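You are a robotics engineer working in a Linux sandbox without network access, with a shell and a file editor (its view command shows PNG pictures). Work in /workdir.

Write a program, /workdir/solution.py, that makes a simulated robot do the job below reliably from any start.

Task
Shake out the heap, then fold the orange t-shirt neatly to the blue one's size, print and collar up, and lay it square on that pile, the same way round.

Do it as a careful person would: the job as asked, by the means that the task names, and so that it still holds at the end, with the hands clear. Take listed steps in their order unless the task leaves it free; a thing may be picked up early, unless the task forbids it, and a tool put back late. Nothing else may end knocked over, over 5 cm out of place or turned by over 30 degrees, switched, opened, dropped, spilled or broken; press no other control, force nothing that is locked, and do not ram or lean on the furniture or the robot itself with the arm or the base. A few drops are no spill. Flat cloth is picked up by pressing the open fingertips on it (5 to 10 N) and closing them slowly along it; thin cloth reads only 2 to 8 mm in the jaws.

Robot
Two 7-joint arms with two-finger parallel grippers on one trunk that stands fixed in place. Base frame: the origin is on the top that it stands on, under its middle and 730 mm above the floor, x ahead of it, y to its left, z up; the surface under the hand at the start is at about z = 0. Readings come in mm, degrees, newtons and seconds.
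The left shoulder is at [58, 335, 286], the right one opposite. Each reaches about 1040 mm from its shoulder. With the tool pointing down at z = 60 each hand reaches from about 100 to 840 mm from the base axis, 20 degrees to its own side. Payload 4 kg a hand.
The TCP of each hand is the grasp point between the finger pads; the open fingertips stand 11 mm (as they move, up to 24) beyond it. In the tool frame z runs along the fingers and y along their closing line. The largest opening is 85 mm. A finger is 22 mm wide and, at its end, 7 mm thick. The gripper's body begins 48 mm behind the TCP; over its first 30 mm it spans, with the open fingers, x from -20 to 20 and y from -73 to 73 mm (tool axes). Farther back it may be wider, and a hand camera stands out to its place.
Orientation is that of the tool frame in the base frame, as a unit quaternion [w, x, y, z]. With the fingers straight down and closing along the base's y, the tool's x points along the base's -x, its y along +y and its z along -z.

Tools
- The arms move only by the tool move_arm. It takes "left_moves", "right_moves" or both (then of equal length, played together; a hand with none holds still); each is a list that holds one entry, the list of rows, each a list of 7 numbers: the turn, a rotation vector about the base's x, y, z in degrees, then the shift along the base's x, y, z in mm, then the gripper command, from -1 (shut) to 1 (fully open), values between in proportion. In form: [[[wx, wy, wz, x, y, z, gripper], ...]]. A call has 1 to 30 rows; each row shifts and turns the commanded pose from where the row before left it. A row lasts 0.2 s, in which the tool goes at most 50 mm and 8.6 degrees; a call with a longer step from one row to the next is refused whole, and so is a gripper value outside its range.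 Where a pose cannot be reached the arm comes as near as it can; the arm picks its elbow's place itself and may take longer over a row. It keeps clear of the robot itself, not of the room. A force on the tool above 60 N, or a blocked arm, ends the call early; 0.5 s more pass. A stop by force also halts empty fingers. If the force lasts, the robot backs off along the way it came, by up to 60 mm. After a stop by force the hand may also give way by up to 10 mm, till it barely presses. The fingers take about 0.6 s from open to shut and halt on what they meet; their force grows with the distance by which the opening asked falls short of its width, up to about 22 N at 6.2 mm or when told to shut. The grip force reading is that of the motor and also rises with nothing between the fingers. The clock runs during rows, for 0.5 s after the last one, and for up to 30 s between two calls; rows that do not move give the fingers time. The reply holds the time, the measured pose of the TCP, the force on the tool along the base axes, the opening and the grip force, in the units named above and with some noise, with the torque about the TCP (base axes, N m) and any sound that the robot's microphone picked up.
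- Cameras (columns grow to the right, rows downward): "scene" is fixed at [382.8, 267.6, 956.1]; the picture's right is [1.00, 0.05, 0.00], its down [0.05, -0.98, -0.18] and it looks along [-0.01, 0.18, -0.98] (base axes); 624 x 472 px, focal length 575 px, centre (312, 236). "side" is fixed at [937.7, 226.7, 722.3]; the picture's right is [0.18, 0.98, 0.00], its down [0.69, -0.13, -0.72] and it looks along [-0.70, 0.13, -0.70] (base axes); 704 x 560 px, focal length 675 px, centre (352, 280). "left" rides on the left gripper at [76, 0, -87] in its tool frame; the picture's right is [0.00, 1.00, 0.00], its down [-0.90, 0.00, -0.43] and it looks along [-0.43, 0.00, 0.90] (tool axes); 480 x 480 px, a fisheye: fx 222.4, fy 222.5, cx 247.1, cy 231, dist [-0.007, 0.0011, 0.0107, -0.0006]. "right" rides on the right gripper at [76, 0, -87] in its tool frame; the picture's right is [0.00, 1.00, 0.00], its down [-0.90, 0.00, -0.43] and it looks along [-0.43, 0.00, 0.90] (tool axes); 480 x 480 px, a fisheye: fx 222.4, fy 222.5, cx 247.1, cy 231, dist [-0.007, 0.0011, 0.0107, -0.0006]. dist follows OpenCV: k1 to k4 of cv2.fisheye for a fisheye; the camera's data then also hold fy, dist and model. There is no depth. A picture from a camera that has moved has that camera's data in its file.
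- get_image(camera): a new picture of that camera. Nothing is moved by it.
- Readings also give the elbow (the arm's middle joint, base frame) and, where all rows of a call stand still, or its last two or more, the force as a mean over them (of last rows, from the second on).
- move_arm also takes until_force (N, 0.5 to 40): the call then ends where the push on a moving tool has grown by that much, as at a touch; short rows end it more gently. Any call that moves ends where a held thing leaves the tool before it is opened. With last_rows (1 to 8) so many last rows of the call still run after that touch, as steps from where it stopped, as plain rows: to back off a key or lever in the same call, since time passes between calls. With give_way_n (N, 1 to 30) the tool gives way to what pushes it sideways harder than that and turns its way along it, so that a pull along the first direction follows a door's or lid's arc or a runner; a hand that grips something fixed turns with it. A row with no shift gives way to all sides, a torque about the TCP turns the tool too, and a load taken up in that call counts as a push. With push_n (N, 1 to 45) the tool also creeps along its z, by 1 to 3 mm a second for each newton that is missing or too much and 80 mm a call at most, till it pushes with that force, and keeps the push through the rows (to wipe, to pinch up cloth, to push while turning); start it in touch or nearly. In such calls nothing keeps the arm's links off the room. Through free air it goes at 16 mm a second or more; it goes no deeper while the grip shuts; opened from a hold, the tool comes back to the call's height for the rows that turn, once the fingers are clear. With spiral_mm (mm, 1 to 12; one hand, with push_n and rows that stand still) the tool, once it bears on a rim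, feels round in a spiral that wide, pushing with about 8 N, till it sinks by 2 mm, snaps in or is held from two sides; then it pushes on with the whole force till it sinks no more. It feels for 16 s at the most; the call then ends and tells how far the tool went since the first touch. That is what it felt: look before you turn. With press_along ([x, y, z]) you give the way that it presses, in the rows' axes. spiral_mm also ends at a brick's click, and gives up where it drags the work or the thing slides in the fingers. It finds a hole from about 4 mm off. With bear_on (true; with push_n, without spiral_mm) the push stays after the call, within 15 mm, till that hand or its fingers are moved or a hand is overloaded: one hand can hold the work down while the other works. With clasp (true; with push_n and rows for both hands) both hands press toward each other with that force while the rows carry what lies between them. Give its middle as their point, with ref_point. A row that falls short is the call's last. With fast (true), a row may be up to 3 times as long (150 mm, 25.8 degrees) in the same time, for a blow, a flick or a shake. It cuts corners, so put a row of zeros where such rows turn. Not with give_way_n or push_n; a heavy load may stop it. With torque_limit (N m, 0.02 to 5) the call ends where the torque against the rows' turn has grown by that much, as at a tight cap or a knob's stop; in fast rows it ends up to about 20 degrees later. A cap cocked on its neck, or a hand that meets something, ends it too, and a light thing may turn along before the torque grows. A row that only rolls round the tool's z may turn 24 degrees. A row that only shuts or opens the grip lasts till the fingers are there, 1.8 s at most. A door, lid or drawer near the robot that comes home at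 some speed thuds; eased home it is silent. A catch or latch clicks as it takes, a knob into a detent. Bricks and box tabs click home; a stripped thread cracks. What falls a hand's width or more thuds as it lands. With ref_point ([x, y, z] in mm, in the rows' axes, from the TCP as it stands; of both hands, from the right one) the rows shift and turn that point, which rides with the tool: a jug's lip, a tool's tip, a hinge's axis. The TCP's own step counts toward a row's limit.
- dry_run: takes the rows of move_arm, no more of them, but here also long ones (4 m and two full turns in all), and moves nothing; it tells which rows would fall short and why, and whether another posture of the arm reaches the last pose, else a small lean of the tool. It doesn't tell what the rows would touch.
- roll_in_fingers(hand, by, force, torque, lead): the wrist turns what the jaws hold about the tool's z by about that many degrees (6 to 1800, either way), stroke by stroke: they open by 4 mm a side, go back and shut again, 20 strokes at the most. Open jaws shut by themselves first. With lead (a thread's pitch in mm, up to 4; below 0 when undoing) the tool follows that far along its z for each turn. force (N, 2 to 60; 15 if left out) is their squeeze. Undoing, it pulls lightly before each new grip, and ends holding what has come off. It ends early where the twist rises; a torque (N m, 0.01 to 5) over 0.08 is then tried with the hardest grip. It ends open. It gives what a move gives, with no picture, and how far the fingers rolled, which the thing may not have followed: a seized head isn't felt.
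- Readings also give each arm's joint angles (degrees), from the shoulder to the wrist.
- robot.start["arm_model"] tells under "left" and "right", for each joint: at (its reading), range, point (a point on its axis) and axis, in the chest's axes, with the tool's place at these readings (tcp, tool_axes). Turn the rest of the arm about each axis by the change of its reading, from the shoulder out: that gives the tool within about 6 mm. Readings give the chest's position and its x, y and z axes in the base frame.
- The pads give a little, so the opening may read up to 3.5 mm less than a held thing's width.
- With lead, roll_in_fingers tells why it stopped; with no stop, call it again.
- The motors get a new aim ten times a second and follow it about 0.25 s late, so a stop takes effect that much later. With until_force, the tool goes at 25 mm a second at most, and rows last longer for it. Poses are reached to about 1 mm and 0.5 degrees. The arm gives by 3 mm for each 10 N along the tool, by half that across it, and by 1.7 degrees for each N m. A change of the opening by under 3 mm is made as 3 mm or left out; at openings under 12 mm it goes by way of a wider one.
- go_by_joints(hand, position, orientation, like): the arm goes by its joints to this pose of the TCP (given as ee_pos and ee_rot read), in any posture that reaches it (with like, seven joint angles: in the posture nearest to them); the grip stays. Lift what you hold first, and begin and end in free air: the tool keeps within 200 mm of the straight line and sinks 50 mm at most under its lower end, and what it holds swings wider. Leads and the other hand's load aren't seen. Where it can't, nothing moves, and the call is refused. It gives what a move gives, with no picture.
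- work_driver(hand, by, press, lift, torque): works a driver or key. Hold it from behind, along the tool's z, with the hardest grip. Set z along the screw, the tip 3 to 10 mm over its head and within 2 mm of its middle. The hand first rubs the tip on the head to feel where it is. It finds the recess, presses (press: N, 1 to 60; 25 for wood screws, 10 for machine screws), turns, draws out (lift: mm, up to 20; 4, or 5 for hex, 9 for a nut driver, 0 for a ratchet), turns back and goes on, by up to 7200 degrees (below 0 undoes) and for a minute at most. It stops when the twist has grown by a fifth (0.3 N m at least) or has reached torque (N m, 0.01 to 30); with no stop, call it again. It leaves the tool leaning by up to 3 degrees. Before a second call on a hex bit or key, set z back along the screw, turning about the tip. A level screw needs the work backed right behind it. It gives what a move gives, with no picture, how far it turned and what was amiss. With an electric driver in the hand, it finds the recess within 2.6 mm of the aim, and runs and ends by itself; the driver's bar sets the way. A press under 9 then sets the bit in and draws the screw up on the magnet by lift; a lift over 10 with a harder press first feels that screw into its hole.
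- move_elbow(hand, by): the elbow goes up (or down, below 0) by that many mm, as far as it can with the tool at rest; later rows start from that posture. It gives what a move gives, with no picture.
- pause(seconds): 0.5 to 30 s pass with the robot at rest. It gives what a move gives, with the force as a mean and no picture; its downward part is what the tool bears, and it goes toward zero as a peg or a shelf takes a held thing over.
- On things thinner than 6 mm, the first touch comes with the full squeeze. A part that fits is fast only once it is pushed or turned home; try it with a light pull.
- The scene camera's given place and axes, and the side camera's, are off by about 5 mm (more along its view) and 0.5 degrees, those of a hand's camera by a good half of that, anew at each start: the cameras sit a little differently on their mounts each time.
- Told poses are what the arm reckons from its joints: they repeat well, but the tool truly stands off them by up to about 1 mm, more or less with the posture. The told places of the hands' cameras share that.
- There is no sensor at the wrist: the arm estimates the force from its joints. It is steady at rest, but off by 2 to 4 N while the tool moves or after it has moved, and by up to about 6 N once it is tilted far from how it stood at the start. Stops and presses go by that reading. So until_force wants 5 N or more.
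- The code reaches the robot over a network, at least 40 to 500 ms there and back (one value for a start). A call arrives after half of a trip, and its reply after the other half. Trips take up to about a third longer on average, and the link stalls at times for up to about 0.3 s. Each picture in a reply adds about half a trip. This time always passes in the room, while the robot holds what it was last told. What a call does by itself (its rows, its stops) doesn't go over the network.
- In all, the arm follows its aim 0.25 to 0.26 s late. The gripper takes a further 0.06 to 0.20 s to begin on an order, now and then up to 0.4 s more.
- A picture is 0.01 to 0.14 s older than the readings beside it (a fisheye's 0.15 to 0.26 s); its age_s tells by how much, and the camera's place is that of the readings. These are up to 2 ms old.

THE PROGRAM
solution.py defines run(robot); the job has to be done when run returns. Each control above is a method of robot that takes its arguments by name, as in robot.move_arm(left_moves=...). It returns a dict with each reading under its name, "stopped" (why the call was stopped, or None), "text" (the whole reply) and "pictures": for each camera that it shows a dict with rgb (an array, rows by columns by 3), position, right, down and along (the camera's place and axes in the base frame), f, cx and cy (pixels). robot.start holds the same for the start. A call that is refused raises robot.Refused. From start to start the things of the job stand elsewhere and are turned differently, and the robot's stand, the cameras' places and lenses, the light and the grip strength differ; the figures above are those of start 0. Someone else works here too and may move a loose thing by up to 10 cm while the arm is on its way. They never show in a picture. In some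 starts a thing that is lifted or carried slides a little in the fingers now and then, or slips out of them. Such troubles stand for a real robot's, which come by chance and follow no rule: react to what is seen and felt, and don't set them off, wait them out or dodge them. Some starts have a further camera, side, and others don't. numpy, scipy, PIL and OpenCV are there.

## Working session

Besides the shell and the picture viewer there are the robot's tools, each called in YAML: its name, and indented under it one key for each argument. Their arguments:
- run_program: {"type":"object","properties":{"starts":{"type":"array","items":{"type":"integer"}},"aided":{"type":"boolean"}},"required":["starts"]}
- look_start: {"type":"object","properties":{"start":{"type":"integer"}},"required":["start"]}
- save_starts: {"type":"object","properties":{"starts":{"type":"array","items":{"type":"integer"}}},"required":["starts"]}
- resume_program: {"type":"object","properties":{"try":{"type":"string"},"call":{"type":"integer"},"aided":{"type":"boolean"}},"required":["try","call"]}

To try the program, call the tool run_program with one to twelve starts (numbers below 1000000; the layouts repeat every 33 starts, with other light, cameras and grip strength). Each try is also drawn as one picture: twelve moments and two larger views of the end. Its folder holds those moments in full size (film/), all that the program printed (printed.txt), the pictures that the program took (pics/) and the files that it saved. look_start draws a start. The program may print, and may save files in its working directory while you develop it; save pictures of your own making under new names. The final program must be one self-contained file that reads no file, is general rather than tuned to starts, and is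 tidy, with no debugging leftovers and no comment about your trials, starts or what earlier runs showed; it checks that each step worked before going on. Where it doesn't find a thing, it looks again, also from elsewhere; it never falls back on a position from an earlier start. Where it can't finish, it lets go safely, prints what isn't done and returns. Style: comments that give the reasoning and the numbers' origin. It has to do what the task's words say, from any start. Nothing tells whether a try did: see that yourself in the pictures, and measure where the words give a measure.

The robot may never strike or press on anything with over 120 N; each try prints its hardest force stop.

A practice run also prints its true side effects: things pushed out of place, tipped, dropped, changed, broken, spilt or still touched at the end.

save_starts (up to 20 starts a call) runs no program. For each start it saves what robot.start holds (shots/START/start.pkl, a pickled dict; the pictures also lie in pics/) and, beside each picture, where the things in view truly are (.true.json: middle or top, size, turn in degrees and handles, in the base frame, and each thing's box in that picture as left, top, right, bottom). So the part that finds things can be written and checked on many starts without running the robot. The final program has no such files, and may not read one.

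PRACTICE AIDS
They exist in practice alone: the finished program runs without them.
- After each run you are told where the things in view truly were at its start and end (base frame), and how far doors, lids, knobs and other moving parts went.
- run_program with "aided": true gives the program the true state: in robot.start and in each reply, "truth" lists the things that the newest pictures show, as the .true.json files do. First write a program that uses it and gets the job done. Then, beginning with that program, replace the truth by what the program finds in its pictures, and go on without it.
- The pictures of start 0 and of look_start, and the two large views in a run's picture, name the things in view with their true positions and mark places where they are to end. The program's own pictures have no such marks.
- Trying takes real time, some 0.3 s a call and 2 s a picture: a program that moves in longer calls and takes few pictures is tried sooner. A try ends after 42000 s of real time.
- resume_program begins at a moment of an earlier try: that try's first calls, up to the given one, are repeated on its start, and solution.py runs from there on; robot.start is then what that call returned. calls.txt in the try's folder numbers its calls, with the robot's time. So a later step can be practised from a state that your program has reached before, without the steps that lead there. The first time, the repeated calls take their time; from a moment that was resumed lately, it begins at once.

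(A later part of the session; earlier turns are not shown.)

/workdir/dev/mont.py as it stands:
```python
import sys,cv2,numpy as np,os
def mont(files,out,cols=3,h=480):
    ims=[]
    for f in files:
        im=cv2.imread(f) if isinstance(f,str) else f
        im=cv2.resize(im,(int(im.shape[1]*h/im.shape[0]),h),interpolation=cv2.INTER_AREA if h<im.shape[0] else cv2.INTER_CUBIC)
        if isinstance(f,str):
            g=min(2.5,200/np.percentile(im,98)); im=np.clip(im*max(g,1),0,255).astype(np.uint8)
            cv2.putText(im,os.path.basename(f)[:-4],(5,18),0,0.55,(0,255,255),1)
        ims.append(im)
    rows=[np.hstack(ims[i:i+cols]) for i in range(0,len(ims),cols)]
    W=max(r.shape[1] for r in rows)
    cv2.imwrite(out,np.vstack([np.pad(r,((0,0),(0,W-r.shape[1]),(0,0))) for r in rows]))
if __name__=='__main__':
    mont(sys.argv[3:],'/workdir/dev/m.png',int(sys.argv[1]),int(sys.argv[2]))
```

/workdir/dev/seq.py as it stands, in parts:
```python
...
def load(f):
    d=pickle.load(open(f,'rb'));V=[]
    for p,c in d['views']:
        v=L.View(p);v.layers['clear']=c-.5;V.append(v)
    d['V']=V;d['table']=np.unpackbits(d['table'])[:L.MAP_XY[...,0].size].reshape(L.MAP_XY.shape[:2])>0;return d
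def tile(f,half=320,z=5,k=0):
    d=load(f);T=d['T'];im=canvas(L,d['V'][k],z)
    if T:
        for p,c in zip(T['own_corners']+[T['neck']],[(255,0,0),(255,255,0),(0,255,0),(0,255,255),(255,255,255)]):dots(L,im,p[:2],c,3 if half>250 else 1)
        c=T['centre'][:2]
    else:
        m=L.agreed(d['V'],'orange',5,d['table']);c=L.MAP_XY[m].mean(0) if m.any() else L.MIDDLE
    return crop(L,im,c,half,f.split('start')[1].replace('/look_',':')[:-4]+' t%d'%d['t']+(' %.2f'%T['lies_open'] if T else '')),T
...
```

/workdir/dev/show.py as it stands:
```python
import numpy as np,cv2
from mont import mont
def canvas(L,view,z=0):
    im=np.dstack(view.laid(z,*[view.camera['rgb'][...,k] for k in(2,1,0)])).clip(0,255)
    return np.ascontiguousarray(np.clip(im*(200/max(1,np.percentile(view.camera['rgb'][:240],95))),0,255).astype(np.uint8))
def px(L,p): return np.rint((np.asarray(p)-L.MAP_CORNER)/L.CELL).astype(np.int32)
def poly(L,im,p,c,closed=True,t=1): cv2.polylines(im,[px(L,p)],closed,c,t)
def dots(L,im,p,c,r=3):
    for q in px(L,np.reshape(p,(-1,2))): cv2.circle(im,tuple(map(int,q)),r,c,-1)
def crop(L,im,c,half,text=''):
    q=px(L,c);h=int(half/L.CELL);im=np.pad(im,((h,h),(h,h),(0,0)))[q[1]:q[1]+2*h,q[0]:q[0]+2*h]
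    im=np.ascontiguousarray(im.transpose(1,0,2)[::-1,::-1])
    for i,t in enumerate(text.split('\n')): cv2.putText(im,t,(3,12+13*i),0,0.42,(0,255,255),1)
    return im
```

View /workdir/dev/m.png

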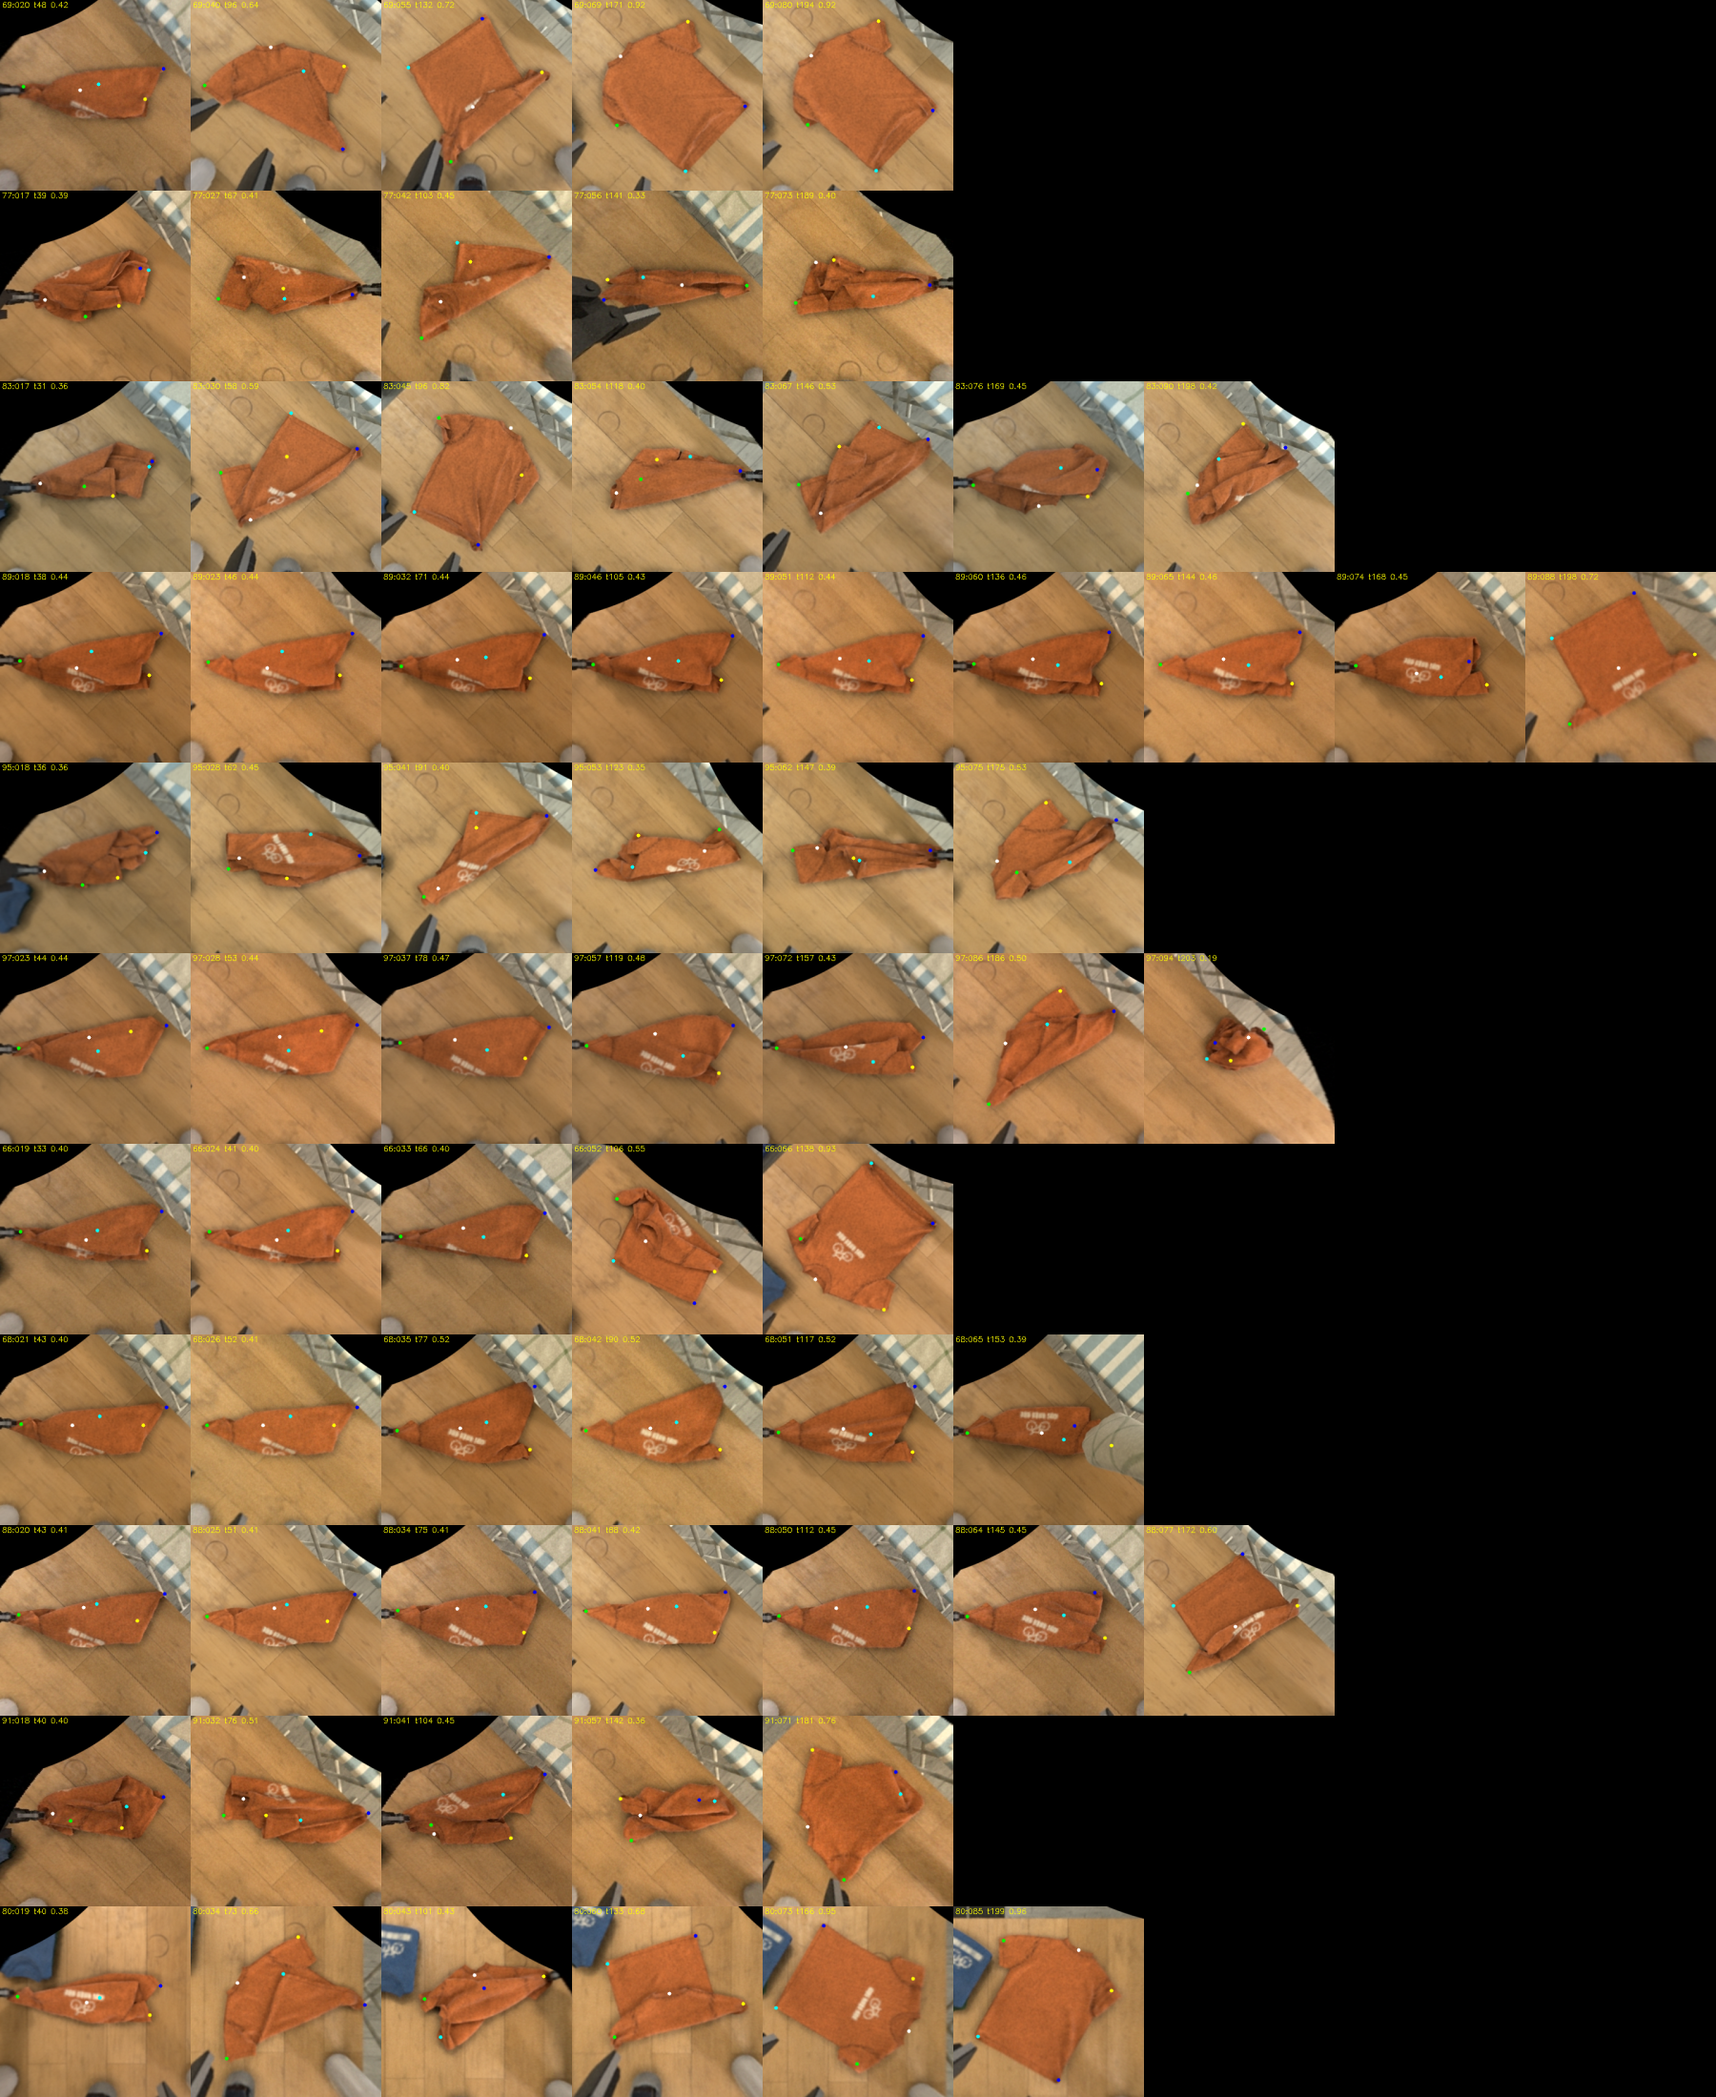

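```bash
cd /workdir/dev; cat > z.py <<'E'
import sys
from seq import *
run,cols,h,half=sys.argv[1],*map(int,sys.argv[2:5])
mont([tile(f'../runs/{run}_start{a.split(":")[0]}/look_{int(a.split(":")[1]):03d}.pkl',half,float((a+':5').split(':')[2]))[0] for a in sys.argv[5:]],'m.png',cols,h)
E
python z.py 006 3 520 300 69:69 69:80 66:66 80:73 80:85 83:45; cat > lg.sh <<'E'
# lg.sh run start from to
awk -v a=$3 -v b=$4 '/^[0-9]+ /{n=$1} n>=a&&n<=b' /workdir/runs/$1_start$2/log.txt | grep -v "${5:-#}\|stops so far\|^plan look\|^pile" | sed 's/ real [0-9]*//; s/ cpu.*//; s/the force on the tool//' | cut -c1-170
E
sh lg.sh 006 69 55 100; echo; sh lg.sh 006 80 85 100; grep -B8 "passed its" ../runs/006_start80/log.txt | grep -v '#T' | cut -c1-200 | head -12; grep '^pile' ../runs/006_start80/log.txt | tr '\n' ';'
```

```text
56 lay_out.pinch [11] t 139.8 | [376,183] z69.5 F[0,-1,2] w44.8 | [534,-46] z69.3 F[0,1,3] w44.8 
57 lay_out.pinch [10] t 142.8 | [377,182] z23.3 F[1,2,4] w44.8 | [534,-46] z22.9 F[-1,-1,5] w44.8 
58 lay_out.pinch [1] t 144.1 | [377,182] z22.9 F[0,2,7] w45.1 | [534,-46] z22.7 F[0,0,6] w44.8 
59 lay_out.pinch [6] t 146.3 | [361,171] z26.1 F[2,2,6] w3.5 | [517,-56] z25.6 F[2,2,3] w3.5 
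60 lay_out.carry [11] t 150.7 | [467,313] z530.5 F[1,1,0] w3.5 | [653,108] z524.1 F[0,-1,-1] w3.1 
61 lay_out.stretch [2] t 152.2 | [463,317] z529.9 F[2,0,2] w3.5 | [657,105] z523.8 F[-2,1,0] w3.1 
62 shake.carry [6] t 157.8 | [463,318] z530.6 F[2,-1,0] w3.5 | [657,104] z524.0 F[-2,-1,-1] w3.1 
64 lay_out.carry [24] t 164.6 | [188,37] z44.3 F[1,-1,1] w3.5 | [390,-166] z44.0 F[0,2,1] w3.1 
66 lay_out.release [10] t 168.5 | [152,2] z135.7 F[2,1,1] w45.5 | [355,-201] z134.1 F[0,1,0] w44.8 
67 find_orange.look [7] t 171.7 | [384,138] z403.9 F[0,0,1] w45.5 | [335,-62] z385.4 F[-1,-1,1] w44.8 
cloth 69 overlap 0.876 up False [261,-95] 48 hems 1
plan make_fold 1 0.0 own 0.0
70 make_fold.pinch [10] t 177.8 | [640,-3] z70.5 F[1,1,0] w45.5 | [384,-176] z70.3 F[0,-1,1] w44.8 
71 make_fold.pinch [10] t 179.5 | [640,-2] z67.1 F[1,0,2] w45.5 | [383,-176] z61.0 F[0,1,0] w44.8 stopped in row 4 (left hand):  changed by as much as was asked; the comm
72 make_fold.pinch [2] t 180.9 | [640,-3] z63.0 F[-2,2,5] w45.5 | [383,-176] z53.2 F[0,0,2] w44.8 
73 make_fold.pinch [2] t 182.3 | [640,-3] z62.7 F[-3,3,6] w45.8 | [383,-176] z44.9 F[0,1,2] w44.8 
74 make_fold.pinch [2] t 183.7 | [640,-3] z62.7 F[-3,3,7] w45.8 | [383,-176] z36.7 F[0,1,3] w44.8 
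75 make_fold.pinch [2] t 185.1 | [640,-3] z62.7 F[-3,3,7] w45.8 | [384,-176] z28.7 F[1,0,3] w44.8 
76 make_fold.pinch [7] t 187.7 | [624,9] z61.0 F[2,0,0] w0.0 | [367,-162] z31.9 F[1,0,1] w3.1 
SETBACK the fingers hold no cloth
77 finish.let_go [8] t 191.1 | [624,9] z185.0 F[0,0,-1] w55.6 | [366,-162] z183.2 F[0,0,1] w55.6 
78 find_orange.look [7] t 194.4 | [349,108] z402.1 F[1,0,0] w45.1 | [294,-96] z384.3 F[0,-1,0] w45.5 
cloth 80 overlap 0.872 up False [259,-94] 48 hems 1
plan make_fold 1 0.0 own 0.0
81 make_fold.pinch [10] t 200.4 | [641,-5] z72.2 F[-3,3,6] w45.5 | [375,-172] z69.2 F[-1,0,0] w45.5 
82 make_fold.pinch [10] t 202.2 | [642,-4] z67.3 F[2,0,0] w45.1 | [374,-172] z57.9 F[0,0,0] w45.5 stopped in row 4 (left hand):  changed by as much as was asked; the comm
83 make_fold.pinch [2] t 203.7 | [642,-4] z63.3 F[-2,4,5] w45.5 | [375,-172] z50.0 F[1,0,2] w45.5 
84 make_fold.pinch [2] t 205.1 | [643,-4] z59.3 F[-6,5,10] w45.8 | [375,-172] z41.8 F[1,0,2] w45.5 
85 make_fold.pinch [2] t 206.6 | [642,-4] z56.5 F[-4,4,7] w45.8 | [375,-172] z33.8 F[1,1,2] w45.5 
86 make_fold.pinch [2] t 207.9 | [643,-4] z53.5 F[-8,7,14] w46.9 | [375,-172] z25.9 F[0,0,2] w45.5 
87 make_fold.pinch [7] t 211.2 | [625,8] z46.1 F[0,0,0] w0.0 | [360,-158] z28.7 F[0,0,0] w3.1 
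SETBACK the fingers hold no cloth
88 finish.let_go [8] t 214.0 | [624,9] z186.4 F[1,-1,0] w55.6 | [360,-158] z184.7 F[0,0,0] w54.9 
89 find_orange.look [7] t 217.2 | [348,108] z404.0 F[1,0,0] w45.1 | [294,-95] z385.3 F[1,0,2] w44.8 
cloth 91 overlap 0.871 up False [259,-94] 48 hems 1
plan make_fold 1 0.0 own 0.0
92 make_fold.pinch [10] t 222.4 | [639,-6] z72.9 F[-4,3,7] w45.5 | [376,-173] z69.2 F[0,0,1] w44.8 
93 make_fold.pinch [10] t 224.2 | [640,-7] z70.7 F[0,0,1] w45.1 | [376,-173] z59.2 F[0,0,0] w44.8 stopped in row 4 (left hand):  changed by as much as was asked; the comm
94 make_fold.pinch [2] t 225.5 | [641,-6] z65.1 F[-3,2,7] w45.5 | [376,-173] z51.8 F[0,0,2] w44.8 
95 make_fold.pinch [2] t 227.7 | [642,-7] z61.0 F[-6,5,10] w45.8 | [376,-172] z44.7 F[0,-1,2] w44.8 
96 make_fold.pinch [2] t 229.1 | [641,-6] z54.3 F[-9,8,14] w46.5 | [376,-172] z36.2 F[0,-1,2] w44.8 
97 make_fold.pinch [2] t 230.6 | [642,-6] z54.0 F[-8,7,12] w46.5 | [377,-172] z28.3 F[-1,0,2] w44.8 
98 make_fold.pinch [7] t 233.7 | [621,8] z49.1 F[1,0,0] w0.0 | [360,-158] z30.7 F[1,-1,1] w2.8 
SETBACK the fingers hold no cloth
99 finish.let_go [8] t 236.5 | [621,8] z184.3 F[0,1,0] w54.9 | [360,-159] z184.9 F[-1,1,0] w54.9 
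100 find_orange.look [7] t 239.8 | [347,110] z402.1 F[0,0,-2] w44.8 | [293,-95] z385.9 F[0,0,1] w44.8 
cloth 102 overlap 0.867 up False [259,-94] 48 hems 1
plan make_fold 1 0.0 own 0.0

86 make_fold.pinch [8] t 203.7 | [186,-106] z70.2 F[1,1,1] w45.3 | [445,-295] z71.0 F[-2,0,0] w45.6 
87 make_fold.pinch [10] t 206.5 | [185,-106] z23.1 F[1,1,2] w45.3 | [446,-295] z25.0 F[-1,0,6] w45.9 
88 make_fold.pinch [1] t 207.5 | [185,-106] z22.7 F[1,1,5] w45.6 | [446,-295] z25.0 F[-1,0,6] w45.9 
89 make_fold.pinch [6] t 209.5 | [195,-89] z26.2 F[0,1,4] w3.7 | [456,-278] z28.3 F[-1,-3,7] w4.0 
90 make_fold.carry [11] t 212.6 | [224,-35] z46.8 F[0,1,0] w3.7 | [524,-151] z53.6 F[0,0,0] w4.0 
92 make_fold.release [11] t 216.8 | [252,17] z137.0 F[1,0,0] w45.6 | [552,-99] z144.3 F[-1,0,0] w45.0 
HALT
END t 216.8 {'name': 'orange t-shirt', 'centre': [447.0, -57.0, 6.0], 'corners': [[188.0, -45.0, 6.0], [559.0, -247.0, 6.0], [642.0, 73.0, 2.0], [306.0, 153.0, 9.0]], 'to
    #q [45,14,43,69,-10,100,-14] [8,30,10,42,-6,104,21]
25 shake.carry [6] t 58.0 real 1345 | [452,227] z437.9 F[1,-4,-3] w2.5 | [588,-286] z438.8 F[-2,4,-2] w3.7 
    #q [46,15,45,69,-11,100,-14] [9,30,11,42,-7,104,22]
27 lay_out.carry [19] t 63.1 real 1488 | [160,144] z43.7 F[1,-4,2] w2.5 | [302,-360] z49.3 F[7,22,11] w3.7 
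    #q [80,30,25,140,-26,26,-42] [3,27,10,139,-7,19,37]
29 lay_out.release [11] t 66.7 real 1626 | [154,144] z41.3 F[1,0,0] w30.4 | [293,-411] z25.7 F[-1,20,-12] w20.8 stopped in row 4 (right hand): the force on the tool passed its limit at 142 N (the read
    #q [81,30,24,140,-27,26,-43] [55,55,43,137,4,19,4]
    ! stops so far: 1, the hardest at 142 N
SETBACK a move ended early (stopped in row 4 (right hand): the force on the tool passed its limit at 142 N (the readings are from after the stop); the commanded pose is now the measured one)
pile 7 [177,218] off [4,-5] 1.0;pile 10 [178,216] off [5,-9] 1.0;pile 34 [182,217] off [6,-7] 0.1;pile 43 [178,219] off [4,-5] 1.4;pile 60 [186,220] off [10,-3] 2.1;pile 73 [184,222] off [7,-1] 3.0;pile 85 [184,221] off [7,-4] 3.0;
```

View /workdir/dev/m.png

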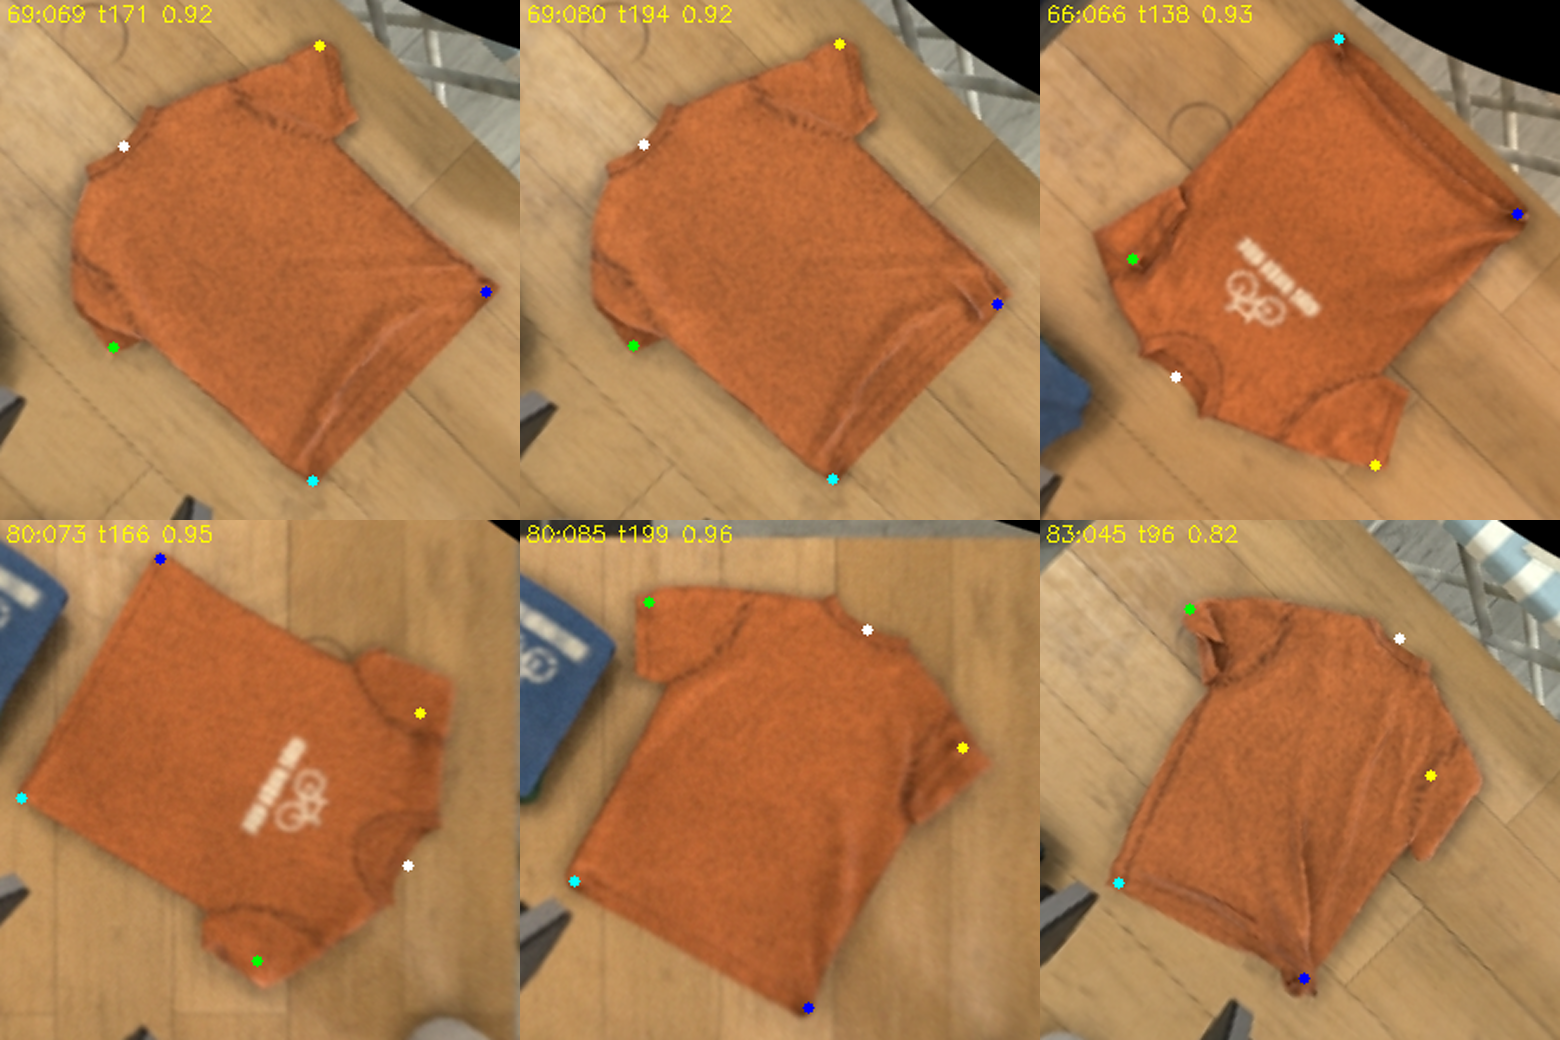

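```bash
cd /workdir/dev; python - <<'E'
import pickle,glob
for f in sorted(glob.glob('../runs/006_start80/look*.pkl')):
    d=pickle.load(open(f,'rb'));print(f[-7:-4],d['t'],d['B']['centre'],d['B']['yaw'],end=' | ')
E
echo; sh lg.sh 006 80 30 60; sh lg.sh 006 80 86 93 '#q'; ls ../runs/006_start80/pics/*side.png ../runs/006_start80/pics/*scene.png ../runs/006_start80/film | tr '\n' ' ' | sed 's#../runs/006_start80/pics/##g'; P=../runs/006_start80; python mont.py 4 380 $(ls $P/pics/*_s*.png | grep -v 000_ | tail -10) $P/film/11*
```

```text
002 0 [498.0, 231.0, 31.0] 81.0 | 007 10.8 [498.0, 231.0, 31.0] 81.0 | 010 14.8 [498.0, 231.0, 31.0] 81.0 | 019 40.4 [498.0, 231.0, 31.0] 81.0 | 034 73.9 [498.0, 231.0, 31.0] 81.0 | 043 101.4 [498.0, 231.0, 31.0] 81.0 | 060 133.3 [520.0, 215.0, 31.0] 64.0 | 073 166.7 [540.0, 223.0, 31.0] 56.0 | 085 199.4 [540.0, 223.0, 31.0] 56.0 | 
30 finish.let_go [8] t 69.1 | [153,145] z184.8 F[0,0,0] w55.5 | [288,-400] z178.7 F[0,0,0] w55.5 
31 find_orange.look [5] t 71.3 | [351,-3] z403.0 F[1,3,-1] w45.6 | [236,-161] z386.5 F[-1,0,-1] w45.3 
32 raise_elbow.go_by_joints right[47,-23,0,111,0,75,-5] t 73.9 | [351,-3] z402.9 F[1,3,0] w45.6 | [241,-173] z385.1 F[-1,0,0] w45.3 
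cloth 34 overlap 0.614 up False [150,-361] 61 hems 0
plan trail_out 11 3.7 own 0.0
35 trail_out.pinch [10] t 78.4 | [389,521] z374.2 F[-1,0,-1] w45.6 | [498,-204] z69.9 F[0,-2,0] w45.3 
36 trail_out.pinch [10] t 81.2 | [389,521] z374.2 F[-1,0,-1] w45.6 | [498,-204] z23.2 F[-1,-2,3] w45.3 
37 trail_out.pinch [6] t 83.2 | [389,521] z374.2 F[-1,0,-1] w45.6 | [481,-195] z26.3 F[2,-2,4] w2.5 
plan trail_plan 59 0.8 own 0.4
38 trail_out.carry [14] t 87.3 | [389,521] z374.3 F[0,1,-1] w45.6 | [319,176] z562.4 F[-1,-3,-3] w2.5 
39 shake.carry [6] t 91.9 | [389,521] z374.3 F[0,1,-1] w45.6 | [319,176] z562.1 F[0,-1,-3] w2.5 
41 trail_out.carry [21] t 98.6 | [389,521] z374.2 F[0,1,0] w45.6 | [448,-278] z43.7 F[1,0,0] w2.5 
42 trail_out.look [6] t 101.4 | [288,142] z403.1 F[0,2,-1] w45.6 | [448,-279] z43.7 F[0,0,-2] w2.5 
cloth 43 overlap 0.418 up False [465,-280] 119 hems 0
plan spread 78 0.2 own 0.2
44 lay_out.pinch [7] t 105.0 | [386,131] z70.1 F[1,0,1] w45.6 | [448,-279] z43.7 F[0,0,-2] w2.5 
45 lay_out.pinch [10] t 107.4 | [386,130] z45.6 F[0,-1,3] w45.3 | [448,-279] z43.7 F[0,0,-2] w2.5 stopped in row 8 (left hand):  changed by as much as was asked; the comm
46 lay_out.pinch [2] t 108.6 | [386,130] z36.6 F[0,0,1] w45.9 | [448,-279] z43.7 F[0,0,-2] w2.5 
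47 lay_out.pinch [2] t 109.8 | [386,130] z29.6 F[1,-1,1] w45.3 | [448,-279] z43.7 F[0,0,-2] w2.5 
48 lay_out.pinch [2] t 111.0 | [387,130] z24.4 F[0,-1,7] w45.6 | [448,-279] z43.7 F[0,0,-2] w2.5 
49 lay_out.pinch [6] t 112.9 | [381,113] z26.9 F[2,3,9] w4.3 | [448,-279] z43.6 F[0,-1,-1] w2.5 
50 lay_out.carry [8] t 115.5 | [469,162] z437.3 F[1,3,-1] w4.0 | [569,-221] z438.9 F[0,-1,-1] w2.5 
51 lay_out.stretch [14] t 117.8 | [461,190] z437.7 F[0,-4,-2] w4.0 | [577,-248] z438.7 F[-1,0,1] w2.5 stopped in row 8 (left hand):  changed by as much as was asked; the 
52 lay_out.stretch [1] t 118.8 | [463,184] z438.3 F[1,0,0] w4.0 | [575,-243] z438.9 F[0,0,0] w2.5 
53 shake.carry [6] t 122.3 | [463,184] z437.8 F[0,-1,0] w4.0 | [576,-242] z439.5 F[0,1,-2] w2.5 
55 lay_out.carry [19] t 127.4 | [170,104] z44.5 F[2,0,0] w4.0 | [286,-321] z44.9 F[-1,0,0] w2.5 
57 lay_out.release [11] t 130.9 | [111,89] z134.8 F[0,1,0] w45.3 | [230,-337] z134.9 F[0,0,0] w45.0 
58 find_orange.look [5] t 133.3 | [352,-3] z402.5 F[0,1,-1] w45.3 | [241,-173] z386.1 F[0,-1,1] w45.0 
cloth 60 overlap 0.650 up False [547,4] -167 hems 1
plan lay_by_hem 40 14.9 own 9.4
86 make_fold.pinch [8] t 203.7 | [186,-106] z70.2 F[1,1,1] w45.3 | [445,-295] z71.0 F[-2,0,0] w45.6 
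    #T [[172,-113,22],[318,156,17],[639,70,7],[471,-292,14]] [608,-182,2] {'top_z': 22.0, 'lies_open': 0.96}
87 make_fold.pinch [10] t 206.5 | [185,-106] z23.1 F[1,1,2] w45.3 | [446,-295] z25.0 F[-1,0,6] w45.9 
    #T [[170,-109,23],[318,156,17],[639,70,7],[472,-291,13]] [608,-182,2] {'top_z': 23.0, 'lies_open': 0.96}
88 make_fold.pinch [1] t 207.5 | [185,-106] z22.7 F[1,1,5] w45.6 | [446,-295] z25.0 F[-1,0,6] w45.9 
    #T [[170,-109,23],[318,156,17],[639,70,7],[472,-291,13]] [608,-182,2] {'top_z': 23.0, 'lies_open': 0.96}
89 make_fold.pinch [6] t 209.5 | [195,-89] z26.2 F[0,1,4] w3.7 | [456,-278] z28.3 F[-1,-3,7] w4.0 
    #T [[177,-81,22],[314,151,17],[637,70,7],[476,-282,6]] [606,-182,2] {'top_z': 30.0, 'lies_open': 0.93}
90 make_fold.carry [11] t 212.6 | [224,-35] z46.8 F[0,1,0] w3.7 | [524,-151] z53.6 F[0,0,0] w4.0 
    #T [[205,-27,42],[314,152,17],[637,70,7],[543,-153,31]] [604,-183,2] {'top_z': 50.0, 'lies_open': 0.75}
92 make_fold.release [11] t 216.8 | [252,17] z137.0 F[1,0,0] w45.6 | [552,-99] z144.3 F[-1,0,0] w45.0 
    #T [[229,11,15],[314,152,17],[637,70,7],[555,-127,13]] [604,-183,2] {'top_z': 34.0, 'lies_open': 0.75}
HALT
END t 216.8 {'name': 'orange t-shirt', 'centre': [447.0, -57.0, 6.0], 'corners': [[188.0, -45.0, 6.0], [559.0, -247.0, 6.0], [642.0, 73.0, 2.0], [306.0, 153.0, 9.0]], 'to
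000_scene.png 000_side.png 020_side.png 034_side.png 037_side.png 053_side.png 071_side.png 074_side.png 087_side.png 090_side.png 102_side.png 104_side.png 116_side.png  ../runs/006_start80/film: 00_0s.png 01_15s.png 02_38s.png 03_52s.png 04_63s.png 05_81s.png 06_99s.png 07_118s.png 08_140s.png 09_160s.png 10_199s.png 11_217s.png 
```

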